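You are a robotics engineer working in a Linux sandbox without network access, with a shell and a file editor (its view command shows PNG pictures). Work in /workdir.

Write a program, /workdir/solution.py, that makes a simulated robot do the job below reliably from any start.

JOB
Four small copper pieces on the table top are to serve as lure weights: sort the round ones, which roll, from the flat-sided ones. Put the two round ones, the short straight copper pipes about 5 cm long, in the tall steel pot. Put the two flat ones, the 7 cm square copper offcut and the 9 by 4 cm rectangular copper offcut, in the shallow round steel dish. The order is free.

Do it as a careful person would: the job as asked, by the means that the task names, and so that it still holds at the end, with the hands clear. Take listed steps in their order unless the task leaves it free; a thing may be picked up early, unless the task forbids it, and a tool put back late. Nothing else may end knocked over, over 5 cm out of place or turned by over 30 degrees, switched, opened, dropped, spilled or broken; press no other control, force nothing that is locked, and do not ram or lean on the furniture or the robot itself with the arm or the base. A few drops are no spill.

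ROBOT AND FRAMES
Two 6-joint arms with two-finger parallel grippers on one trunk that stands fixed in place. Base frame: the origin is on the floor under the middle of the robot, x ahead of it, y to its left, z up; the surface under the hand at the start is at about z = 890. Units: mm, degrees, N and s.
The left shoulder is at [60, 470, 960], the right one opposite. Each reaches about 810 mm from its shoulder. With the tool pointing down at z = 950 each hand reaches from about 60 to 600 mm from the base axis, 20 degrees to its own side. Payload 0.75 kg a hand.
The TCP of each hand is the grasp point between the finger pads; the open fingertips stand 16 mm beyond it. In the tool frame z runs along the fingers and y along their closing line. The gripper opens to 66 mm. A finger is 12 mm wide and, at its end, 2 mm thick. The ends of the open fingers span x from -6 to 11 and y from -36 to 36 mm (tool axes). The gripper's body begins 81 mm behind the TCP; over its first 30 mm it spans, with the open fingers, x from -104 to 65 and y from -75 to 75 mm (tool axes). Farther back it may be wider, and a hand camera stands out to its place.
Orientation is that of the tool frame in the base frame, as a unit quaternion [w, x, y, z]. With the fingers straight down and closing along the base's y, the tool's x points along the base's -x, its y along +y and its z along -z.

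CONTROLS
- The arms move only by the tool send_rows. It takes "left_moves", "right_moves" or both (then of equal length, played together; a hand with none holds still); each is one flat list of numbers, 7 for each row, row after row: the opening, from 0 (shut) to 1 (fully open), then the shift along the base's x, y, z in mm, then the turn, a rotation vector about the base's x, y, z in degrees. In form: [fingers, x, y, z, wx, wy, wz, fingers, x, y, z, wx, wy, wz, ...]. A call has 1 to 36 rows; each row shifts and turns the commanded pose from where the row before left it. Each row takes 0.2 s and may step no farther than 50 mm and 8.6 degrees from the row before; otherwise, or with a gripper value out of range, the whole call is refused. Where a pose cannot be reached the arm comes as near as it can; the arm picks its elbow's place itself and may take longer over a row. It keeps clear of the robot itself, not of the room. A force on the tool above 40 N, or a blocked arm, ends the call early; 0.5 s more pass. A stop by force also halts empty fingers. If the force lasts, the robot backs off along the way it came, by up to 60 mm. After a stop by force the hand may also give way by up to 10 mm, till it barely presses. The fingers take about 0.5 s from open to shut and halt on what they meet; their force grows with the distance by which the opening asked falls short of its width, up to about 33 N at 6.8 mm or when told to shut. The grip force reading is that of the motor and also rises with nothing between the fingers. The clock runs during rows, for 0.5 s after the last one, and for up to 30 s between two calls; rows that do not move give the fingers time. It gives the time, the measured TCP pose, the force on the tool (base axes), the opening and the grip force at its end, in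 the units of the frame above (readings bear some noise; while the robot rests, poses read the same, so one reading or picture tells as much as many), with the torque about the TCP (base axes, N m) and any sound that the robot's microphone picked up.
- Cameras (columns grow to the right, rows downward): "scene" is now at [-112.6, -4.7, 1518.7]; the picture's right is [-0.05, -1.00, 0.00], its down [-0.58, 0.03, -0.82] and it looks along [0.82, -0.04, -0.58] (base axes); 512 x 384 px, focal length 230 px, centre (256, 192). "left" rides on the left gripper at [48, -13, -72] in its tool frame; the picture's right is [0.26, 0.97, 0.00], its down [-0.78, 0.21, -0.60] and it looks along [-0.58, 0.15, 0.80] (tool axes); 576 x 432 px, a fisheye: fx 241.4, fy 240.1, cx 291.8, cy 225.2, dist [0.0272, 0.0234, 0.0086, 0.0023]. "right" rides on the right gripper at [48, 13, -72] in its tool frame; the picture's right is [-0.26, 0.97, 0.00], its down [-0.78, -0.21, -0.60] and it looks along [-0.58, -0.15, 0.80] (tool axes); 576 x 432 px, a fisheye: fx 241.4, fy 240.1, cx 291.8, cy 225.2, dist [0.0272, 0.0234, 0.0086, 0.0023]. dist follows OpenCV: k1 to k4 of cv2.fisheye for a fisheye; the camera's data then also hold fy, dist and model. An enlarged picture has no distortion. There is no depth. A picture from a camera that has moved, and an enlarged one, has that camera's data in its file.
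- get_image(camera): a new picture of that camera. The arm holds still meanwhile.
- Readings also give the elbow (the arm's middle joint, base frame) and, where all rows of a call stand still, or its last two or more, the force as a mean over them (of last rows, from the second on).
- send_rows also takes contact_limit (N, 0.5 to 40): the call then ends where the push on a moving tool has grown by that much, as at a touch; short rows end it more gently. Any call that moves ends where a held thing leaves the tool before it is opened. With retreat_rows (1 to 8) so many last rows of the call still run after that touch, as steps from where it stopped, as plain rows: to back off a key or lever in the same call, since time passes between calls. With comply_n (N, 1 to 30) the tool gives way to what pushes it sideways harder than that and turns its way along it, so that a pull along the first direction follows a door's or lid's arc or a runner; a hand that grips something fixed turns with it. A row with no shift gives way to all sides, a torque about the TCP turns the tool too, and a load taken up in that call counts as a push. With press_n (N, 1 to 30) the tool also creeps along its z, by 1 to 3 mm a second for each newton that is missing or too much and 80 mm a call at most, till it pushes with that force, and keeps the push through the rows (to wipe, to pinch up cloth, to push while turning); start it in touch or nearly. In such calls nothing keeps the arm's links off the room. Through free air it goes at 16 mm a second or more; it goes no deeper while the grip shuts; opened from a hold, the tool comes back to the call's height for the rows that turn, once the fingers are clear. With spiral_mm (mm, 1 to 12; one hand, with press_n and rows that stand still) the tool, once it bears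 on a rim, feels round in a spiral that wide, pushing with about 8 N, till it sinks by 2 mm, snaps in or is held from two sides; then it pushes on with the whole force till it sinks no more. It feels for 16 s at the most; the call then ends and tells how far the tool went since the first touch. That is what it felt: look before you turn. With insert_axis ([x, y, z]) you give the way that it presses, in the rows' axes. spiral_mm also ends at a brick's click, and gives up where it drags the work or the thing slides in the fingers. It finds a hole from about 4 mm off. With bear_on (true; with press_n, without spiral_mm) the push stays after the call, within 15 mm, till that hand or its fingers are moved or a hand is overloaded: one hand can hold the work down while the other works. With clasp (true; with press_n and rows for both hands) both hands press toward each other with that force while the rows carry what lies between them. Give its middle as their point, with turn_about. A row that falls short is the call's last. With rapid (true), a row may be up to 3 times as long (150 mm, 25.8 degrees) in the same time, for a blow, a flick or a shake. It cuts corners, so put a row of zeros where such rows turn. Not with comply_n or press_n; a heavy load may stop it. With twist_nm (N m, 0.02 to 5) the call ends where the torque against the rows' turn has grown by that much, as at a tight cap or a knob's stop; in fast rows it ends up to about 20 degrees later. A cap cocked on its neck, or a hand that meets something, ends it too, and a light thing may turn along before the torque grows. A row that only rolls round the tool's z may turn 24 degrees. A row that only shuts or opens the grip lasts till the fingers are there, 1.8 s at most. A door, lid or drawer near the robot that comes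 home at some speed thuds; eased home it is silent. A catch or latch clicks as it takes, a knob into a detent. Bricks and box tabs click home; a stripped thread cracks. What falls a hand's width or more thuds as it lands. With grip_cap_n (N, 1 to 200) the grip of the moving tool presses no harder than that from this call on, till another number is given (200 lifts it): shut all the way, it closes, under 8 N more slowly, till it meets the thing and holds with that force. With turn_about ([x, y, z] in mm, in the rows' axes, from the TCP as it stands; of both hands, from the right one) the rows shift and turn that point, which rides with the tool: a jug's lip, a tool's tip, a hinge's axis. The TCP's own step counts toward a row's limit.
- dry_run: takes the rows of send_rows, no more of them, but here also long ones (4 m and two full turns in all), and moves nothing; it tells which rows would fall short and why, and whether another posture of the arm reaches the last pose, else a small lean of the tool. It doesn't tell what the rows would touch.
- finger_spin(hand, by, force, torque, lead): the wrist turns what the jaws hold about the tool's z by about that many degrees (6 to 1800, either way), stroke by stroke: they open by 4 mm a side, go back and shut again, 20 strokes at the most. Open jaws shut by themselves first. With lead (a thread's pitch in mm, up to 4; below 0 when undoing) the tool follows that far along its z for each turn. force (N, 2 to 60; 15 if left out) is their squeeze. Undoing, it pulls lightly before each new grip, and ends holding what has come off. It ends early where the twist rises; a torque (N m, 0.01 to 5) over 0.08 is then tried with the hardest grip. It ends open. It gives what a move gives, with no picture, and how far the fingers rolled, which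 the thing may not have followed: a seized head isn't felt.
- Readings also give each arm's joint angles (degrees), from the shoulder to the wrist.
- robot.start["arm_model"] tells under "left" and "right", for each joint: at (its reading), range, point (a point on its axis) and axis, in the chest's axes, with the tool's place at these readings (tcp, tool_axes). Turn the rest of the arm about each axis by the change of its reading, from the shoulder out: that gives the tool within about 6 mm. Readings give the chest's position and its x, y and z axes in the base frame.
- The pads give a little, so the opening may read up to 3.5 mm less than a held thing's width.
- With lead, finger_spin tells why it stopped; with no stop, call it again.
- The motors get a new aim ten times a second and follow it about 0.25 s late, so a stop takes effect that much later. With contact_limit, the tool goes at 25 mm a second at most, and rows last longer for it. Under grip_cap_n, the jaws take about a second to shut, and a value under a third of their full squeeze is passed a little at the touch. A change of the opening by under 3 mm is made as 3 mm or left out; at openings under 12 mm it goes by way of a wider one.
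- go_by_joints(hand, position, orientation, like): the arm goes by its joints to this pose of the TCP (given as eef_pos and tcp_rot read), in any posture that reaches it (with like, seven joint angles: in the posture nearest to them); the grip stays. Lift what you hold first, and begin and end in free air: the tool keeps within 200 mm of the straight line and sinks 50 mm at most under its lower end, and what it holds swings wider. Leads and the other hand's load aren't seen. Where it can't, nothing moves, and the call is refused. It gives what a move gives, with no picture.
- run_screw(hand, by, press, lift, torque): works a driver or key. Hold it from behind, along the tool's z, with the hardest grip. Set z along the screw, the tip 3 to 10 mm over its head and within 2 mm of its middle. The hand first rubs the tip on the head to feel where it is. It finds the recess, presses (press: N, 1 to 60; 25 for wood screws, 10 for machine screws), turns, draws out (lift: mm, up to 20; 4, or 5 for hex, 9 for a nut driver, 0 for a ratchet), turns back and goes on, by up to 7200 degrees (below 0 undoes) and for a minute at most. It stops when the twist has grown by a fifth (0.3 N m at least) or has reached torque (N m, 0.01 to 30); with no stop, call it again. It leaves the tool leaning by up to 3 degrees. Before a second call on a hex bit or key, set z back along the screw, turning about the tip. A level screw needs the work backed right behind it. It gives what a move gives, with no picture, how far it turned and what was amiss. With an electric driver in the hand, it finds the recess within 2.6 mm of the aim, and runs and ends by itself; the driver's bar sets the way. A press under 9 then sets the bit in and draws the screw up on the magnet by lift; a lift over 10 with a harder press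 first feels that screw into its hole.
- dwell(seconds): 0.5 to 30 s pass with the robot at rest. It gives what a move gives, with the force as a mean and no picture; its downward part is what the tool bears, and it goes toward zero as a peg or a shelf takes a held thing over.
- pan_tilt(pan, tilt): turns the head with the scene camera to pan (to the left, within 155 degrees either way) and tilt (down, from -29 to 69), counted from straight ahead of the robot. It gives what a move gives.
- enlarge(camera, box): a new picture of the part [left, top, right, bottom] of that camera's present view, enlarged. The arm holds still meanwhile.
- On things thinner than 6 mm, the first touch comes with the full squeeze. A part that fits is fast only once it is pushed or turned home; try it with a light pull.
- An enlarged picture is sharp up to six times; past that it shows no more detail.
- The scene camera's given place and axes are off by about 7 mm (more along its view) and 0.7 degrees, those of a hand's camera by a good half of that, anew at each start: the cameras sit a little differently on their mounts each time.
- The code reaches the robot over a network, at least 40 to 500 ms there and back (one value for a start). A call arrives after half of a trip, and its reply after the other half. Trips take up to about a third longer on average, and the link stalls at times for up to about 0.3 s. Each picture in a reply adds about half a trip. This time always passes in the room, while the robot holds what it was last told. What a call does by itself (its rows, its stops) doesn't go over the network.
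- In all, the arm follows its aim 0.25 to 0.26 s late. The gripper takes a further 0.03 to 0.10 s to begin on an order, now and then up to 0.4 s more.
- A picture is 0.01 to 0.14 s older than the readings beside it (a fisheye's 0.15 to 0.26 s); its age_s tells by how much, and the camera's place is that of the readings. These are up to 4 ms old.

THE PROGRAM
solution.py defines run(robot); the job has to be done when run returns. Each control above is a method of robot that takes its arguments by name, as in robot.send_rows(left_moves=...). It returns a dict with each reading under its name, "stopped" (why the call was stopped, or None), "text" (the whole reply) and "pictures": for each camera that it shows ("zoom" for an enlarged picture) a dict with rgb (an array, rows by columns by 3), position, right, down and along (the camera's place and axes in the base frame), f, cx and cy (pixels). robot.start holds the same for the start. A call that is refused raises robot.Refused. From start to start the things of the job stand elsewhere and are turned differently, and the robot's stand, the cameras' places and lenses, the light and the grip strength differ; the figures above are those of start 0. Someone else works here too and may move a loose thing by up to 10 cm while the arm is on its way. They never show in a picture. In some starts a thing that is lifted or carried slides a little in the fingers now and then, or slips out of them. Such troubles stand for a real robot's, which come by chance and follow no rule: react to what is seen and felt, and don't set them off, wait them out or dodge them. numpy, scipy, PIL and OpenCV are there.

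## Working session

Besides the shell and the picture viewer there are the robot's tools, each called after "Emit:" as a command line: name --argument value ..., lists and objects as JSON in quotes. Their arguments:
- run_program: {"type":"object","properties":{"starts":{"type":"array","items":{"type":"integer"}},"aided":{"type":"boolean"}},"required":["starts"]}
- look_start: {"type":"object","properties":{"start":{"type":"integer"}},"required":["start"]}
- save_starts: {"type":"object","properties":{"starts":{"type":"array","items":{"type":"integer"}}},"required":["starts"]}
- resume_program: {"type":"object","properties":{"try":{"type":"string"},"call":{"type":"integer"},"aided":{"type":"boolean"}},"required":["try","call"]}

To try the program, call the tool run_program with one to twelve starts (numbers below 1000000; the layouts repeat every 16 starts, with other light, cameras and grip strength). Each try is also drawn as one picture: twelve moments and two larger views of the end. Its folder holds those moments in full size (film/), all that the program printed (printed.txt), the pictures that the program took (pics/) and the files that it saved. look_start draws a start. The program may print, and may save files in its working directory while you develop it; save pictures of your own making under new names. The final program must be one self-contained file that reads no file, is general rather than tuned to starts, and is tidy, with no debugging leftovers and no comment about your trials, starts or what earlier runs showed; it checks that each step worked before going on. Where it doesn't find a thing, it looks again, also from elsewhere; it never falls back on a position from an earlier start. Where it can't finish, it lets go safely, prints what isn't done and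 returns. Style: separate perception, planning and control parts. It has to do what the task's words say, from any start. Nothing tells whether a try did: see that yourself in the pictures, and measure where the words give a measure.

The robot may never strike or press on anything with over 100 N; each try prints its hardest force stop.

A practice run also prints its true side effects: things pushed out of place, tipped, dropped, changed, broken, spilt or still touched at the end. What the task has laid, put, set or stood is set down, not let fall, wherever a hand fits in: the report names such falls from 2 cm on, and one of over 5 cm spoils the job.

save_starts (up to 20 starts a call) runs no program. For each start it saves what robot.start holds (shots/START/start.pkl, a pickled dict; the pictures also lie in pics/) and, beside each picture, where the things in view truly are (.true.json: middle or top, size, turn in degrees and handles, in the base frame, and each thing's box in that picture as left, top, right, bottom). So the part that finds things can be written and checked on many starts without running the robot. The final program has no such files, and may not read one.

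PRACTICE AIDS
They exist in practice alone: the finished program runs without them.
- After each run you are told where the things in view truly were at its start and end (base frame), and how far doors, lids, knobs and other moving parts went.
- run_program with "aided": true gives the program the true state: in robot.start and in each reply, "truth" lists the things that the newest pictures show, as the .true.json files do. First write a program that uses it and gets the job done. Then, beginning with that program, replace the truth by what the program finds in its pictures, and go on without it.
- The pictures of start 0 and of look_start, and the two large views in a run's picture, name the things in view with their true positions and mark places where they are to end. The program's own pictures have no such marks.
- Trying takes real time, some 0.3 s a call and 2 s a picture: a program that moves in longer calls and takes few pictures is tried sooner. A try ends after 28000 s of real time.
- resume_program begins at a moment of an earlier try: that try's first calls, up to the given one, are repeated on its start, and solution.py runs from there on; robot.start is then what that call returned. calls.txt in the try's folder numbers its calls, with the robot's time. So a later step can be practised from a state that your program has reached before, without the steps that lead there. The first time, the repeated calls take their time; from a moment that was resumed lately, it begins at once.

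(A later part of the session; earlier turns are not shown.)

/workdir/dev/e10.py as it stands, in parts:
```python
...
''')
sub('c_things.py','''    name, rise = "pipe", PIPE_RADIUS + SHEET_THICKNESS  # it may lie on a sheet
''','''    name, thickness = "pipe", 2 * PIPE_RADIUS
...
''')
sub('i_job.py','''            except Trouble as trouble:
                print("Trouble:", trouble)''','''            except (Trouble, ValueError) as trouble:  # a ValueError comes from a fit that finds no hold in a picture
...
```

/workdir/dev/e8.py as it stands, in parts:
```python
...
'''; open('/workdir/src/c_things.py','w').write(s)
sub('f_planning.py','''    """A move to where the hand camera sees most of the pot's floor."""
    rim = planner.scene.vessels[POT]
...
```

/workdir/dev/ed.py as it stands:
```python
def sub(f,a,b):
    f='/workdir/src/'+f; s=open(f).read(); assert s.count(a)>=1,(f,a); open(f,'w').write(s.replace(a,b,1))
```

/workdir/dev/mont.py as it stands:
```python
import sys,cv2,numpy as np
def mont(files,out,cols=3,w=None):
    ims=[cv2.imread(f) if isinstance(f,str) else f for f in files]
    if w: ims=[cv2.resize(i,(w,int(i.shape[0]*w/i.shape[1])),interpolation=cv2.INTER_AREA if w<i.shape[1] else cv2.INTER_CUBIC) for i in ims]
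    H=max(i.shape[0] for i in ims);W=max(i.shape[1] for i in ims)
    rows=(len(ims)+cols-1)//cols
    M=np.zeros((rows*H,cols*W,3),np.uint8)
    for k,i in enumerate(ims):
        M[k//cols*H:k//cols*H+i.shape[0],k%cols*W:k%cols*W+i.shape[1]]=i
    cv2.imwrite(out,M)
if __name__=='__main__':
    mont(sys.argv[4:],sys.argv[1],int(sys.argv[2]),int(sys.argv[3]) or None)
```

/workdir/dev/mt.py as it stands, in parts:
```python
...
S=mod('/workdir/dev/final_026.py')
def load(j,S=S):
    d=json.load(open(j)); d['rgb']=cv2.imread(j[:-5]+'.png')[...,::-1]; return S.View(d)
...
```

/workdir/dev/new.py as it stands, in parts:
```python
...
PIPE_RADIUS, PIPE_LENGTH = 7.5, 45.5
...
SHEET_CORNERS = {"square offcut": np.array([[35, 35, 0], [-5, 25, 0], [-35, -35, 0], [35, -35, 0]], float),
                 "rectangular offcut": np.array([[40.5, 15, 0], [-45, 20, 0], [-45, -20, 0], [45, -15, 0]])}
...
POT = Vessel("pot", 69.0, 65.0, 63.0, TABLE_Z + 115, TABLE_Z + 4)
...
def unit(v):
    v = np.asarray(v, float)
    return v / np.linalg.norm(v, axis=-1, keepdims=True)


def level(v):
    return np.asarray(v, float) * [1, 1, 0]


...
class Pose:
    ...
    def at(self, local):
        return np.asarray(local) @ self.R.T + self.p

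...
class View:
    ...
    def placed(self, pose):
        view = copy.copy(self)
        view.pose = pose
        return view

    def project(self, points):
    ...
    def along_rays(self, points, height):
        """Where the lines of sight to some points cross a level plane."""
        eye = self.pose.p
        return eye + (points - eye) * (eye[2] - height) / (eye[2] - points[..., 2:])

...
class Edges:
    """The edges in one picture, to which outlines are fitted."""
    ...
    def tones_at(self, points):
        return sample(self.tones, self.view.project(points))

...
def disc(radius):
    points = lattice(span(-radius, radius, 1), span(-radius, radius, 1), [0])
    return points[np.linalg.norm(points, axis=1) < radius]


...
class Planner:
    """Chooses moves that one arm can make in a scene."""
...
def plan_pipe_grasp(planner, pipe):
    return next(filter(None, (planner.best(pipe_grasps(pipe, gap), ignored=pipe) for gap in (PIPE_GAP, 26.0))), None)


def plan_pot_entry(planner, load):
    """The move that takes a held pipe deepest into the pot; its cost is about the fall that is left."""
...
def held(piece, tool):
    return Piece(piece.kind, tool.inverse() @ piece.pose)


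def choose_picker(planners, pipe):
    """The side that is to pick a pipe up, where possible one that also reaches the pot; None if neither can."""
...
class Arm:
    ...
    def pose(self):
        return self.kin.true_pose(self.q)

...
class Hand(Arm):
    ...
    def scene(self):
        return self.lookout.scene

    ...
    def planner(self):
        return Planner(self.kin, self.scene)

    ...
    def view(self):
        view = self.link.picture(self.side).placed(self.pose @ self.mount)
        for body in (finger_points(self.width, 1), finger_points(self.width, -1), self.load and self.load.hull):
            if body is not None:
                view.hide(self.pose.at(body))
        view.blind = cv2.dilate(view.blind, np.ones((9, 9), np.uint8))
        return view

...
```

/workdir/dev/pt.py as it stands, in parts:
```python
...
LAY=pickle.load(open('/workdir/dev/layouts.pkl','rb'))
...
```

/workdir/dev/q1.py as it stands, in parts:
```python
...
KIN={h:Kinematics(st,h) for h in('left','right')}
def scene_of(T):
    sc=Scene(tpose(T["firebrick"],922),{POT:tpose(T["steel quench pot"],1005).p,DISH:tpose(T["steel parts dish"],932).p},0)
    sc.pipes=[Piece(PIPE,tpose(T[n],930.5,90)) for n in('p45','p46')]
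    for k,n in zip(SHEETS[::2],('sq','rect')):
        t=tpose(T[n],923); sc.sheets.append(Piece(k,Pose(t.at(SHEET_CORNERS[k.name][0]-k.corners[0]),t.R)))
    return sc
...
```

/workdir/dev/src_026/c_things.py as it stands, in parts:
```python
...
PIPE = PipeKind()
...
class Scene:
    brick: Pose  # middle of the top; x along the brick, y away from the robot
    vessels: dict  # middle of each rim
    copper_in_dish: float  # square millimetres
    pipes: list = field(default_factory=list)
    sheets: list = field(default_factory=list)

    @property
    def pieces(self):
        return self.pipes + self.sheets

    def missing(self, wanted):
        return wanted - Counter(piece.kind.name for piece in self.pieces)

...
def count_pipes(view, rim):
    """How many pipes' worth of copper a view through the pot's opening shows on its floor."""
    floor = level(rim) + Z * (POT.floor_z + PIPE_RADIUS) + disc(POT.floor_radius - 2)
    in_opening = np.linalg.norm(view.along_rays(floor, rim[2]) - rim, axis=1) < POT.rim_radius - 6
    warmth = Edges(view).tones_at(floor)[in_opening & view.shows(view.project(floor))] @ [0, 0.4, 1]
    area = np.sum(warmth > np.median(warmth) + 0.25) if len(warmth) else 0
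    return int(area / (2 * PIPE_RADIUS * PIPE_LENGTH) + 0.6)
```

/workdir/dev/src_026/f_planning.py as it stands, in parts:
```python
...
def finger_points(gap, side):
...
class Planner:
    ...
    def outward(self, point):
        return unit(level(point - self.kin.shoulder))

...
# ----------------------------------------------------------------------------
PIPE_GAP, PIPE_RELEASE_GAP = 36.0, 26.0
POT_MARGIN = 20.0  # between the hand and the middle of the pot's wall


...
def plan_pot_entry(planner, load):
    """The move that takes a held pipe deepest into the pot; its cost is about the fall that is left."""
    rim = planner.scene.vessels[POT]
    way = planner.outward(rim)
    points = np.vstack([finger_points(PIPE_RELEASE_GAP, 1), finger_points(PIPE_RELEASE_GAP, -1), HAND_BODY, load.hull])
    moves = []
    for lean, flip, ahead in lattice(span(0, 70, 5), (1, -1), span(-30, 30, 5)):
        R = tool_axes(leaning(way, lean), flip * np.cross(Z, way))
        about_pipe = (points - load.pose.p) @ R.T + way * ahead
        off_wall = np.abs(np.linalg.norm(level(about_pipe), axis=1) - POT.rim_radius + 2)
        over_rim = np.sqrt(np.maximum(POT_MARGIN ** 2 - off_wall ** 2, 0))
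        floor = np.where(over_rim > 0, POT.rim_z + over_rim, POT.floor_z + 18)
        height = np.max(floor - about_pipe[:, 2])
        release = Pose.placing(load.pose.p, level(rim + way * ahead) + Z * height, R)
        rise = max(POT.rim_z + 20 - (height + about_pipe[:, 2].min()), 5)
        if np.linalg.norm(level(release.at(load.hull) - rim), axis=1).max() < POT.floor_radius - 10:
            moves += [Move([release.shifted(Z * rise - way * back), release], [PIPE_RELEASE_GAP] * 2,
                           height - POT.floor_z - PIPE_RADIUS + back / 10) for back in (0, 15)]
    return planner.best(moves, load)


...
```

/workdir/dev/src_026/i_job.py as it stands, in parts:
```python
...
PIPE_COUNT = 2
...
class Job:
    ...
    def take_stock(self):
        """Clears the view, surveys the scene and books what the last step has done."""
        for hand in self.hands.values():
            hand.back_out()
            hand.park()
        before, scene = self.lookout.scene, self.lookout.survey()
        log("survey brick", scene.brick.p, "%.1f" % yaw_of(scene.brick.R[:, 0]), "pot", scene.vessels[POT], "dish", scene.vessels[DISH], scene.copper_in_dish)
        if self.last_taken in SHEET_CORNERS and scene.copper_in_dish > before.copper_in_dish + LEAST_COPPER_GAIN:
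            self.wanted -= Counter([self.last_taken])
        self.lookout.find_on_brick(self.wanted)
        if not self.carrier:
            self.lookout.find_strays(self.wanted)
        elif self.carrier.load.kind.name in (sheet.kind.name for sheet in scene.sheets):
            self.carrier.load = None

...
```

```bash
cd /workdir/dev; cat > pc2.py <<'EOF'
from mt import *
import itertools
out=pickle.load(open('pc026.pkl','rb'))+pickle.load(open('pc027.pkl','rb'))
for run,g in itertools.groupby(sorted(out,key=lambda o:o[:2]),key=lambda o:o[0]):
    s=run[4:]
    for _,nm,p,R,rim in g:
        v=load(f'/workdir/runs/{run}/pics/{nm}.json').placed(S.Pose(p,R))
        floor=S.level(rim)+S.Z*(S.POT.floor_z+7.5)+S.disc(61)
        ino=np.linalg.norm(v.along_rays(floor,rim[2])-rim,axis=1)<63
        w=S.Edges(v).tones_at(floor)[ino]@[0,.4,1]
        a=np.sum(w>np.median(w)+.25)/(15*45.5) if len(w) else 0
        s+='  | %s sh%.2f cos%.2f a%.2f'%(nm[:5],ino.mean(),S.unit(p-floor.mean(0))[2],a)
    print(s)
EOF
python3 pc2.py
```

```text
start1612  | 032_l sh0.17 cos0.81 a0.00  | 037_l sh0.27 cos0.83 a0.86  | 058_l sh0.14 cos0.81 a0.52  | 063_l sh0.23 cos0.82 a1.02  | 067_l sh1.00 cos0.97 a2.23
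start1613  | 029_r sh0.29 cos0.83 a0.00  | 034_r sh0.34 cos0.84 a1.06  | 062_l sh0.26 cos0.82 a0.00  | 067_l sh0.34 cos0.83 a0.95  | 071_l sh1.00 cos0.98 a1.91
start1614  | 028_r sh0.00 cos0.78 a0.00  | 033_r sh0.11 cos0.81 a0.00  | 037_r sh1.00 cos0.97 a0.95  | 059_r sh0.14 cos0.81 a0.07  | 064_r sh0.18 cos0.81 a0.71  | 068_r sh1.00 cos0.97 a1.43
start1615  | 027_l sh0.91 cos0.93 a2.35  | 034_l sh0.95 cos0.94 a1.03  | 057_l sh0.92 cos0.94 a3.20  | 063_l sh0.93 cos0.94 a2.51
start1616  | 031_r sh0.42 cos0.85 a0.00  | 036_r sh0.37 cos0.84 a0.53  | 064_l sh0.22 cos0.81 a0.00  | 069_l sh0.09 cos0.80 a0.00  | 073_l sh0.96 cos0.96 a1.85
start1617  | 030_l sh0.12 cos0.80 a0.00  | 035_l sh0.25 cos0.82 a0.85  | 056_l sh0.20 cos0.82 a0.72  | 061_l sh0.27 cos0.82 a1.52
start1618  | 028_l sh0.90 cos0.93 a0.00  | 034_l sh0.91 cos0.93 a1.14  | 054_l sh0.91 cos0.93 a1.15  | 061_l sh0.92 cos0.93 a2.36
start1619  | 028_r sh0.77 cos0.90 a0.00  | 033_r sh0.81 cos0.91 a1.13  | 057_r sh0.80 cos0.91 a2.80
start1620  | 028_l sh0.85 cos0.91 a0.00  | 033_l sh0.89 cos0.92 a0.96  | 053_l sh0.83 cos0.91 a0.99  | 058_l sh0.88 cos0.92 a2.39
start1621  | 029_l sh0.79 cos0.91 a0.00  | 034_l sh0.84 cos0.92 a1.10  | 054_l sh0.78 cos0.91 a1.12  | 061_l sh0.84 cos0.92 a2.20
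start1622  | 027_l sh0.55 cos0.86 a0.00  | 032_l sh0.66 cos0.88 a1.08  | 051_l sh0.59 cos0.87 a0.95  | 056_l sh0.66 cos0.88 a2.20
start1623  | 031_l sh0.00 cos0.76 a0.00  | 037_l sh0.05 cos0.79 a0.00  | 041_l sh1.00 cos0.98 a0.91  | 074_r sh0.92 cos0.93 a1.83
start137705  | 033_r sh0.48 cos0.85 a0.00  | 038_r sh0.57 cos0.87 a1.25  | 064_r sh0.41 cos0.84 a1.18  | 069_r sh0.47 cos0.85 a1.34  | 073_r sh1.00 cos1.00 a2.07
start250012  | 031_l sh0.28 cos0.83 a0.00  | 036_l sh0.31 cos0.84 a1.01  | 058_l sh0.22 cos0.82 a0.79  | 063_l sh0.19 cos0.82 a0.77  | 067_l sh1.00 cos0.98 a0.83  | 087_r sh1.00 cos0.99 a0.95
start333339  | 032_l sh0.61 cos0.88 a0.00  | 038_l sh0.65 cos0.88 a1.22  | 061_l sh0.60 cos0.87 a1.33  | 067_l sh0.63 cos0.88 a2.05
start412346  | 029_l sh0.14 cos0.80 a0.00  | 034_l sh0.24 cos0.81 a0.51  | 058_l sh0.20 cos0.81 a0.45  | 063_l sh0.22 cos0.81 a0.62  | 067_l sh1.00 cos0.97 a2.01
start48271  | 031_l sh1.00 cos0.96 a1.98  | 037_l sh1.00 cos0.95 a1.10  | 058_l sh1.00 cos0.95 a4.07  | 063_l sh1.00 cos0.96 a1.23  | 067_l sh1.00 cos1.00 a1.41
start505053  | 031_r sh0.08 cos0.80 a0.00  | 036_r sh0.01 cos0.79 a0.00  | 040_r sh1.00 cos0.98 a1.08  | 069_l sh0.27 cos0.83 a0.00  | 074_l sh0.31 cos0.83 a1.51
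start618030  | 030_r sh0.30 cos0.83 a0.00  | 035_r sh0.24 cos0.82 a0.78  | 056_r sh0.03 cos0.79 a0.15  | 061_r sh0.17 cos0.81 a0.62  | 065_r sh1.00 cos0.98 a2.10
start707107  | 036_r sh0.92 cos0.92 a1.31  | 062_r sh0.97 cos0.93 a2.55
start812344  | 029_l sh0.93 cos0.94 a1.34  | 034_l sh0.96 cos0.94 a0.97  | 057_l sh0.92 cos0.94 a2.29  | 062_l sh0.96 cos0.94 a1.35  | 066_l sh1.00 cos1.00 a1.22  | 079_l sh1.00 cos1.00 a1.34
start900002  | 028_l sh0.78 cos0.91 a0.00  | 033_l sh0.83 cos0.92 a1.24  | 055_l sh0.80 cos0.91 a1.20  | 060_l sh0.85 cos0.92 a2.36
start91734  | 030_l sh0.54 cos0.87 a0.00  | 037_l sh0.63 cos0.88 a1.06  | 056_l sh1.00 cos1.00 a0.91  | 093_l sh0.50 cos0.86 a0.94  | 098_l sh0.58 cos0.87 a1.87
start987653  | 029_l sh0.79 cos0.90 a0.00  | 034_l sh0.86 cos0.92 a0.91  | 056_l sh0.80 cos0.91 a0.94  | 063_l sh0.83 cos0.91 a2.24
```

```bash
cd /workdir/dev; cat ../runs/027_start812344/printed.txt | tail -5; cat > pc3.py <<'EOF'
from mt import *
out=pickle.load(open('pc026.pkl','rb'))+pickle.load(open('pc027.pkl','rb'))
want=[('48271','037'),('48271','067'),('812344','034'),('812344','066'),('812344','079'),('1614','068'),('250012','067'),('505053','074'),('1617','061'),('1615','063'),('707107','036'),('137705','069')]
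T=[]
for s,n in want:
    for run,nm,p,R,rim in out:
        if run.endswith('start'+s) and nm.startswith(n):
            v=load(f'/workdir/runs/{run}/pics/{nm}.json').placed(S.Pose(p,R)); c=v.project(S.level(rim)+S.Z*930)
            im=cv2.getRectSubPix(cv2.imread(f'/workdir/runs/{run}/pics/{nm}.png'),(200,200),tuple(map(float,c))); im=cv2.resize(im,(300,300),interpolation=cv2.INTER_CUBIC)
            cv2.putText(im,s+' '+n,(4,18),0,0.6,(0,255,0),2); T.append(im)
cv2.imwrite('a.png',np.vstack([np.hstack(T[i:i+4]) for i in range(0,12,4)]))
EOF
python3 pc3.py
```

```text
Done: both pipes are in the pot and both offcuts in the dish.
```

View /workdir/dev/a.png

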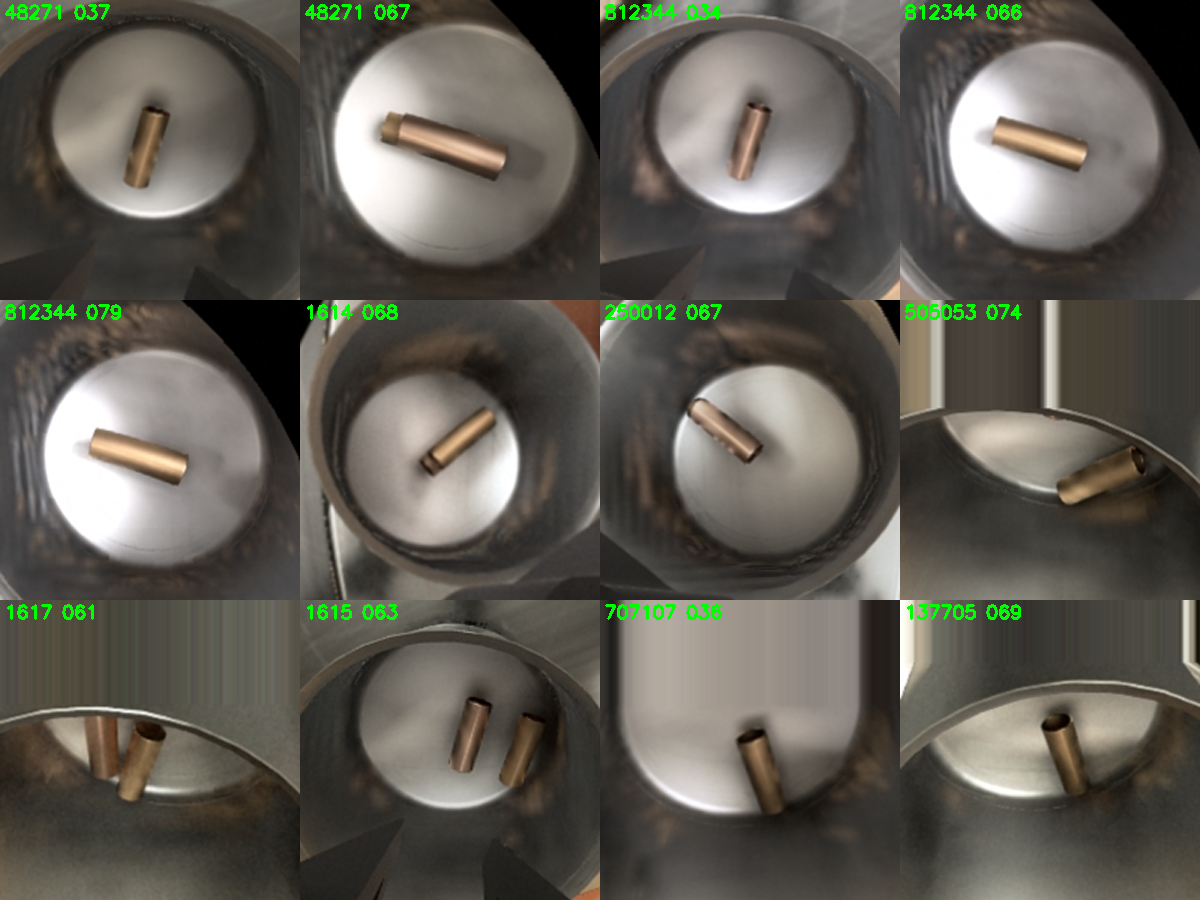

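```bash
cd /workdir/dev; grep -n "log(" ../src/* | cut -c1-170; python3 - <<'EOF'
from ed import sub
sub('c_things.py','''    copper_in_dish: float  # square millimetres
''','''    copper_in_dish: float  # square millimetres
    pipes_in_pot: int = 0
''')
sub('c_things.py','''    return int(area / (2 * PIPE_RADIUS * PIPE_LENGTH) + 0.6)''','''    steepness = unit(view.pose.p - floor.mean(0))[2]  # seen aslant, a pipe hides more of the floor
    return int(area * steepness / (2 * PIPE_RADIUS * PIPE_LENGTH) + 0.6)''')
sub('f_planning.py','''PIPE_GAP, PIPE_RELEASE_GAP = 36.0, 26.0
POT_MARGIN = 20.0  # between the hand and the middle of the pot's wall
''','''PIPE_GAP, PIPE_RELEASE_GAP = 36.0, 24.0
POT_MARGIN = 20.0  # between the hand and the middle of the pot's wall
POT_ASIDE = 6.0  # the pipes are let go on either side of the pot's middle, so that neither hides the other
''')
sub('f_planning.py','''    way = planner.outward(rim)
    points = np.vstack([finger_points(PIPE_RELEASE_GAP''','''    way = planner.outward(rim)
    aside = np.cross(Z, way) * (POT_ASIDE if planner.scene.pipes_in_pot else -POT_ASIDE)
    points = np.vstack([finger_points(PIPE_RELEASE_GAP''')
sub('f_planning.py','''@ R.T + way * ahead
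''','''@ R.T + way * ahead + aside
''')
sub('f_planning.py','''level(rim + way * ahead) + Z * height''','''level(rim + way * ahead + aside) + Z * height''')
sub('i_job.py','''        if self.last_taken in SHEET_CORNERS and''','''        scene.pipes_in_pot = PIPE_COUNT - self.wanted[PIPE.name]
        if self.last_taken in SHEET_CORNERS and''')
EOF
sed -n 1,80p ../src/i_job.py; grep -n "Scene(" *.py ../src/* | head
```

```text
../src/b_outlines.py:73:    return np.log(rgb + 12) @ np.array([[0.3, 2.5, 0.5], [0.5, -2.5, 0.5], [0.2, 0, -1]], np.float32)
../src/d_handeye.py:23:    greys = [blur(np.log(view.rgb.mean(-1) + 10), 0.8) for view in views]
../src/d_handeye.py:24:    change = np.log(np.std([blur(view.rgb, 0.8) for view in views], 0).mean(-1) + 10)  # small on the fingers
../src/d_handeye.py:62:    green = np.log(sample(view.rgb[..., 1].copy(), view.project(grid)) + 10)
../src/da_lookout.py:99:                log("  find", piece.kind.name, piece.kind in SHEETS[1::2], "%.2f" % _, piece.pose.p, "%.0f" % yaw_of(piece.pose.R[:, 0]), ground)
../src/fb_pushes.py:171:            log("  series", len(steps), "cost %.0f" % _)
../src/g_arm.py:112:            log("  STOP", stopped[:90], self.q.round(), self.reading("contact_force"))
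../src/g_arm.py:145:            log("    settle", self.pose.at(TIP) - goal.at(TIP), "dq", (100 * (q - end)).round(), "fr", (100 * self.friction(q)).round())
../src/h_hand.py:44:        log("  take", self.width, self.reading("grasp_force"))
../src/h_hand.py:51:        log("  load", self.width, self.reading("grasp_force"))
../src/h_hand.py:59:        log("  at", self.side, self.pose.at(TIP), "q", self.q.round(), "F", self.reading("contact_force"))
../src/h_hand.py:89:            log("  no fix")
../src/h_hand.py:95:        log("  fix", tool.at(TIP) - before.at(TIP), before.twist_to(tool)[3:])
../src/h_hand.py:132:        log("  sight", *(("%.2f" % found[0][0], found[0][1].pose.p - piece.pose.p, piece.pose.twist_to(found[0][1].pose)[5].round()) if found else ("
../src/h_hand.py:164:        log("  rim", vessel.name, None if rim is None else rim - expected)
../src/h_hand.py:175:        log("  reach miss %.1f" % miss, self.pose.at(TIP) - goal.at(TIP), "F", self.reading("contact_force"))
../src/h_hand.py:198:    log("  in pot", hand.pose.at(TIP), hand.pose.at(TIP) - entry.poses[1].at(TIP), "F", hand.reading("contact_force"))
../src/h_hand.py:211:        log("  landed", hand.pose.at(TIP) - landing.at(TIP), "F", hand.reading("contact_force"))
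../src/h_hand.py:214:        log("  pressed", -short, "F", hand.reading("contact_force"))
../src/h_hand.py:217:            log("  pressed", hand.pose.at(TIP) - poses[-1].at(TIP), "F", hand.reading("contact_force"))
../src/h_hand.py:243:    log("  stand", hand.pose.at(TIP) - laying.poses[1].at(TIP), "F", hand.reading("contact_force"))
../src/h_hand.py:246:    log("  laid", hand.pose.at(TIP) - laying.poses[-2].at(TIP), "F", hand.reading("contact_force"))
../src/i_job.py:32:        log("survey brick", scene.brick.p, "%.1f" % yaw_of(scene.brick.R[:, 0]), "pot", scene.vessels[POT], "dish", scene.vessels[DISH], scene.copper_i
../src/i_job.py:46:            log("  POTVIEW", None if rim is None else count_pipes(view, rim), keep=None)
../src/i_job.py:47:            log(keep=(view, "pot", expected, booked))
../src/i_job.py:51:        log("  pot", booked, "->", PIPE_COUNT - self.wanted[PIPE.name])
../src/i_job.py:69:                log("PIPE", side)
../src/i_job.py:76:                log("SCOOP", sheet.kind.name, scene.brick.local(sheet.pose.p))
../src/i_job.py:83:            log("SHIFT", len(push.track), side, sheet.kind.name, sheet.pose.p, "->", (sheet.pose @ push.track[-1]).p, "%.0f" % yaw_of((sheet.pose @ pus
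../src/i_job.py:100:                    log("SEARCH brick")
../src/i_job.py:134:                log(__import__("traceback").format_exc() if isinstance(trouble, ValueError) else "")
../src/i_job.py:136:                log("Trouble:", trouble)
# ----------------------------------------------------------------------------
# The job
# ----------------------------------------------------------------------------
PIPE_COUNT = 2
MOST_STEPS, MOST_REPEATS = 45, 5
LEAST_COPPER_GAIN = 150  # square millimetres that a sheet adds to the dish, even on top of the other


class Job:
    def __init__(self, robot):
        link = Link(robot)
        self.lookout = Lookout(link)
        self.hands = {side: Hand(link, side, self.lookout) for side in ("left", "right")}
        self.wanted = Counter([*[PIPE.name] * PIPE_COUNT, *SHEET_CORNERS])
        self.lost = Counter()  # wanted pieces that the last search did not turn up
        self.last_taken = None

    @property
    def planners(self):
        return {side: hand.planner for side, hand in self.hands.items()}

    @property
    def carrier(self):
        return next((hand for hand in self.hands.values() if hand.load), None)

    def take_stock(self):
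        """Clears the view, surveys the scene and books what the last step has done."""
        for hand in self.hands.values():
            hand.back_out()
            hand.park()
        before, scene = self.lookout.scene, self.lookout.survey()
        log("survey brick", scene.brick.p, "%.1f" % yaw_of(scene.brick.R[:, 0]), "pot", scene.vessels[POT], "dish", scene.vessels[DISH], scene.copper_in_dish)
        scene.pipes_in_pot = PIPE_COUNT - self.wanted[PIPE.name]
        if self.last_taken in SHEET_CORNERS and scene.copper_in_dish > before.copper_in_dish + LEAST_COPPER_GAIN:
            self.wanted -= Counter([self.last_taken])
        self.lookout.find_on_brick(self.wanted)
        if not self.carrier:
            self.lookout.find_strays(self.wanted)
        elif self.carrier.load.kind.name in (sheet.kind.name for sheet in scene.sheets):
            self.carrier.load = None

    def check_pot(self, hand):
        """Books a pipe if the hand camera shows more of them in the pot than are booked."""
        booked, expected = PIPE_COUNT - self.wanted[PIPE.name], self.lookout.scene.vessels[POT]
        for view in views_into_pot(hand):
            rim = fit_rim(view, POT, expected)
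            log("  POTVIEW", None if rim is None else count_pipes(view, rim), keep=None)
            log(keep=(view, "pot", expected, booked))
            if rim is not None and count_pipes(view, rim) > booked:
                self.wanted -= Counter([PIPE.name])
                break
        log("  pot", booked, "->", PIPE_COUNT - self.wanted[PIPE.name])

    def deliver(self, hand):
        self.last_taken = hand.load.kind.name
        if hand.load.kind is not PIPE:
            put_in_dish(hand)
        elif plan_pot_entry(hand.planner, hand.load):
            put_in_pot(hand)
            self.check_pot(hand)
        else:
            set_down(hand, next(other.planner for other in self.hands.values() if other is not hand))

    def advance(self):
        """Does the next thing that can be done with the pieces in sight; False if there is none."""
        scene, planners = self.lookout.scene, self.planners
        for pipe in scene.pipes:
            side = choose_picker(planners, pipe)
            if side:
                log("PIPE", side)
                pick_pipe(self.hands[side], pipe)
                self.deliver(self.hands[side])
                return True
        taker = self.nearest_hand(scene.vessels[DISH])
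        for sheet in scene.sheets:
            if sheet.pose.p[2] > BRICK_Z and plan_scoop(taker.planner, sheet, GOOD_BITE):
                log("SCOOP", sheet.kind.name, scene.brick.local(sheet.pose.p))
                scoop_sheet(taker, sheet)
                self.deliver(taker)
                return True
e2.py:70:                self.scene = Scene(brick, {POT: pot, DISH: dish}, copper_area(view, DISH, dish))
final_026.py:811:                self.scene = Scene(brick, {POT: pot, DISH: dish}, copper_area(view, DISH, dish))
new.py:814:                self.scene = Scene(brick, {POT: pot, DISH: dish}, copper_area(view, DISH, dish))
q1.py:5:    sc=Scene(tpose(T["firebrick"],922),{POT:tpose(T["steel quench pot"],1005).p,DISH:tpose(T["steel parts dish"],932).p},0)
q2.py:22:        c=sh.corners; top(Scene(sc.brick,{},0),im,1.1,[(np.array([p.at(TIP) for p in m.poses]),(0,0,255)),(np.vstack([c,c[:1]]),(0,160,0))])
../src/da_lookout.py:63:                self.scene = Scene(brick, {POT: pot, DISH: dish}, copper_area(view, DISH, dish))
```

```bash
cd /workdir/dev; python3 build.py final; cp ../solution.py new.py; cat q1.py | head -20; cat lib.py | head -40
```

```text
from pt import *
st=pickle.load(open('/workdir/shots/0/start.pkl','rb'))
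KIN={h:Kinematics(st,h) for h in('left','right')}
def scene_of(T):
    sc=Scene(tpose(T["firebrick"],922),{POT:tpose(T["steel quench pot"],1005).p,DISH:tpose(T["steel parts dish"],932).p},0)
    sc.pipes=[Piece(PIPE,tpose(T[n],930.5,90)) for n in('p45','p46')]
    for k,n in zip(SHEETS[::2],('sq','rect')):
        t=tpose(T[n],923); sc.sheets.append(Piece(k,Pose(t.at(SHEET_CORNERS[k.name][0]-k.corners[0]),t.R)))
    return sc
PARK={h:Pose(np.array([300,sg*400,1130.]),DOWN) for h,sg in(('left',1),('right',-1))}
if __name__=='__main__':
  for s,T in LAY.items():
    sc=scene_of(T); pl={h:Planner(k,sc) for h,k in KIN.items()}; out=[s]; t0=time.time()
    for pipe in sc.pipes:
        try:
            side=choose_picker(pl,pipe); p=pl[side]; g=plan_pipe_grasp(p,pipe); load=held(pipe,g.poses[-1]); lean=lambda g:round(np.degrees(np.arccos(-g.R[2,2])))
            out+=['|',side,'lean',lean(g.poses[-1]),'c%.0f'%g.cost]
            e=plan_pot_entry(p,load)
            if not e: out+=['RELAY']; continue
            q=p.kin.solve(e.poses[0])
import numpy as np, cv2, json, pickle
from scipy.spatial.transform import Rotation as Rot
np.set_printoptions(precision=1,suppress=True,linewidth=160)
def unit(v): v=np.asarray(v,float); return v/np.linalg.norm(v)
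def quatR(q): return Rot.from_quat([q[1],q[2],q[3],q[0]]).as_matrix()
def Rquat(R): q=Rot.from_matrix(R).as_quat(); return [float(q[3]),float(q[0]),float(q[1]),float(q[2])]
def rv(R): return np.degrees(Rot.from_matrix(R).as_rotvec())
def rot(v): return Rot.from_rotvec(np.radians(np.asarray(v,float))).as_matrix()
def frame(z,y):
    z=unit(z); y=np.asarray(y,float); y=unit(y-z*(y@z)); return np.column_stack([np.cross(y,z),y,z])
DOWN=frame([0,0,-1],[0,1,0])
class Cam:
    def __init__(s,p):
        s.pos=np.array(p['position'],float)
        R=np.column_stack([p['right'],p['down'],p['along']]); u,_,vt=np.linalg.svd(R); s.R=u@vt
        s.f=p['f']; s.fy=p.get('fy',p['f']); s.cx=p['cx']; s.cy=p['cy']; s.dist=np.array(p['dist']) if 'dist' in p else None
        s.rgb=p.get('rgb')
    def project(s,P):
        c=(np.asarray(P,float)-s.pos)@s.R
        if s.dist is None: x=c[...,0]/c[...,2]; y=c[...,1]/c[...,2]
        else:
            r=np.hypot(c[...,0],c[...,1])+1e-9; t=np.arctan2(r,c[...,2]); k=s.dist; t2=t*t
            d=t*(1+t2*(k[0]+t2*(k[1]+t2*(k[2]+t2*k[3])))); x=c[...,0]*d/r; y=c[...,1]*d/r
        return np.stack([s.f*x+s.cx,s.fy*y+s.cy],-1)
    def ray(s,uv):
        uv=np.asarray(uv,float); x=(uv[...,0]-s.cx)/s.f; y=(uv[...,1]-s.cy)/s.fy
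        if s.dist is None: c=np.stack([x,y,np.ones_like(x)],-1)
        else:
            d=np.hypot(x,y)+1e-9; t=d.copy(); k=s.dist
            for _ in range(12):
                t2=t*t; t=t-(t*(1+t2*(k[0]+t2*(k[1]+t2*(k[2]+t2*k[3]))))-d)/(1+t2*(3*k[0]+t2*(5*k[1]+t2*(7*k[2]+t2*9*k[3]))))
            c=np.stack([x/d*np.sin(t),y/d*np.sin(t),np.cos(t)],-1)
        c=c@s.R.T; return c/np.linalg.norm(c,axis=-1,keepdims=True)
    def onz(s,uv,z):
        r=s.ray(uv); return s.pos+r*((z-s.pos[2])/r[...,2])[...,None]
def load(path):
    p=json.load(open(path+'.json')); p['rgb']=cv2.imread(path+'.png')[...,::-1].copy(); return Cam(p)
class Bot:
    def __init__(s,robot): s.r=robot; s.last=robot.start; s.grip={'left':1.,'right':1.}; s.log=[]
    def pose(s,h): return np.array(s.last[h+'_eef_pos']),quatR(s.last[h+'_tcp_rot'])
```

```bash
cd /workdir/dev; head -12 pt.py; cat > q8.py <<'EOF'
from q1 import *
import pt,sys
G=plan_pot_entry.__globals__
for s,T in LAY.items():
    sc=scene_of(T); pl={h:Planner(k,sc) for h,k in KIN.items()}; out=[s]
    for i,pipe in enumerate(sc.pipes):
      out+=['|']
      for aside,gap,n in((0,26,0),(6,24,0),(6,24,1)):
        G['POT_ASIDE']=aside; G['PIPE_RELEASE_GAP']=gap; sc.pipes_in_pot=n
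        side=choose_picker(pl,pipe); p=pl[side]; g=plan_pipe_grasp(p,pipe); load=held(pipe,g.poses[-1]); e=plan_pot_entry(p,load)
        out+=[side[0]+('RELAY' if not e else '%.0f'%(e.poses[1].at(load.pose.p)[2]-POT.floor_z-7.5))]
    print(*out,flush=True)
EOF
timeout 550 python3 q8.py
```

```text
import sys,time,os; sys.path.insert(0,'/workdir/dev')
from exp import *
from mont import mont
def data():
    for f in sorted(glob.glob('/workdir/data/*.pkl'),key=lambda f:int(os.path.basename(f)[:-4])):
        yield int(os.path.basename(f)[:-4]),pickle.load(open(f,'rb'))
def draw(view,items,img=None,k=2):
    im=cv2.resize(view.rgb.astype(np.uint8)[...,::-1],None,fx=k,fy=k,interpolation=cv2.INTER_CUBIC) if img is None else img
    for shape,pose,col in items:
        for u in view.project(outline_of(shape,pose,view)[0]): cv2.circle(im,tuple(int(v) for v in np.round((u+.5)*k-.5)),1,col,-1)
    return im
def tpose(t,z,dy=0): return Pose(np.array([*t['centre'][:2],z],float),spin(t['yaw']+dy))
0 | l118 l119 l119 | r103 r103 r103
1 | l104 l104 l104 | l103 l103 l103
2 | l75 l78 l78 | l74 l77 l77
3 | r85 r87 r87 | r86 r88 r88
4 | l86 l88 l88 | l86 l88 l88
5 | l75 l78 l78 | l73 l77 l77
6 | l88 l90 l90 | l86 l89 l89
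7 | l113 l114 l114 | r75 r78 r78
8 | l65 l71 l71 | l64 l63 l63
9 | l104 l105 l105 | r95 r94 r94
10 | l104 l105 l105 | l104 l105 l105
11 | l95 l94 l94 | l95 l94 l94
12 | l109 l110 l110 | l109 l110 l110
13 | l104 l105 l105 | r108 r109 r109
14 | r108 r109 r109 | r108 r109 r109
15 | l54 l65 l65 | l56 l64 l64
```

```bash
cd /workdir; python3 dev/build.py final; grep -n "log(" solution.py | grep -v np.log; awk 'length>120' solution.py | wc -l; python3 -m pyflakes solution.py 2>&1 | head; python3 -c "
import random; random.seed(77)
L=list(range(16))*3; out=[]
for i in range(3):
    l=list(range(16)); random.shuffle(l); out+=[random.randrange(200,62000)*16+k for k in l]
for i in range(0,48,12): print(out[i:i+12])"
```

```text
0
python3.13: No module named pyflakes
[879202, 524511, 184262, 834128, 856078, 203721, 535162, 879499, 410631, 194948, 350785, 340300]
[126205, 94611, 580949, 819752, 782446, 348050, 894214, 95216, 102733, 608116, 486837, 870746]
[86393, 964593, 822731, 825484, 567299, 114855, 288335, 469560, 809051, 846108, 406194, 16622]
[40007, 57972, 523089, 666399, 44573, 785274, 378649, 800278, 457024, 126824, 271669, 531699]
```

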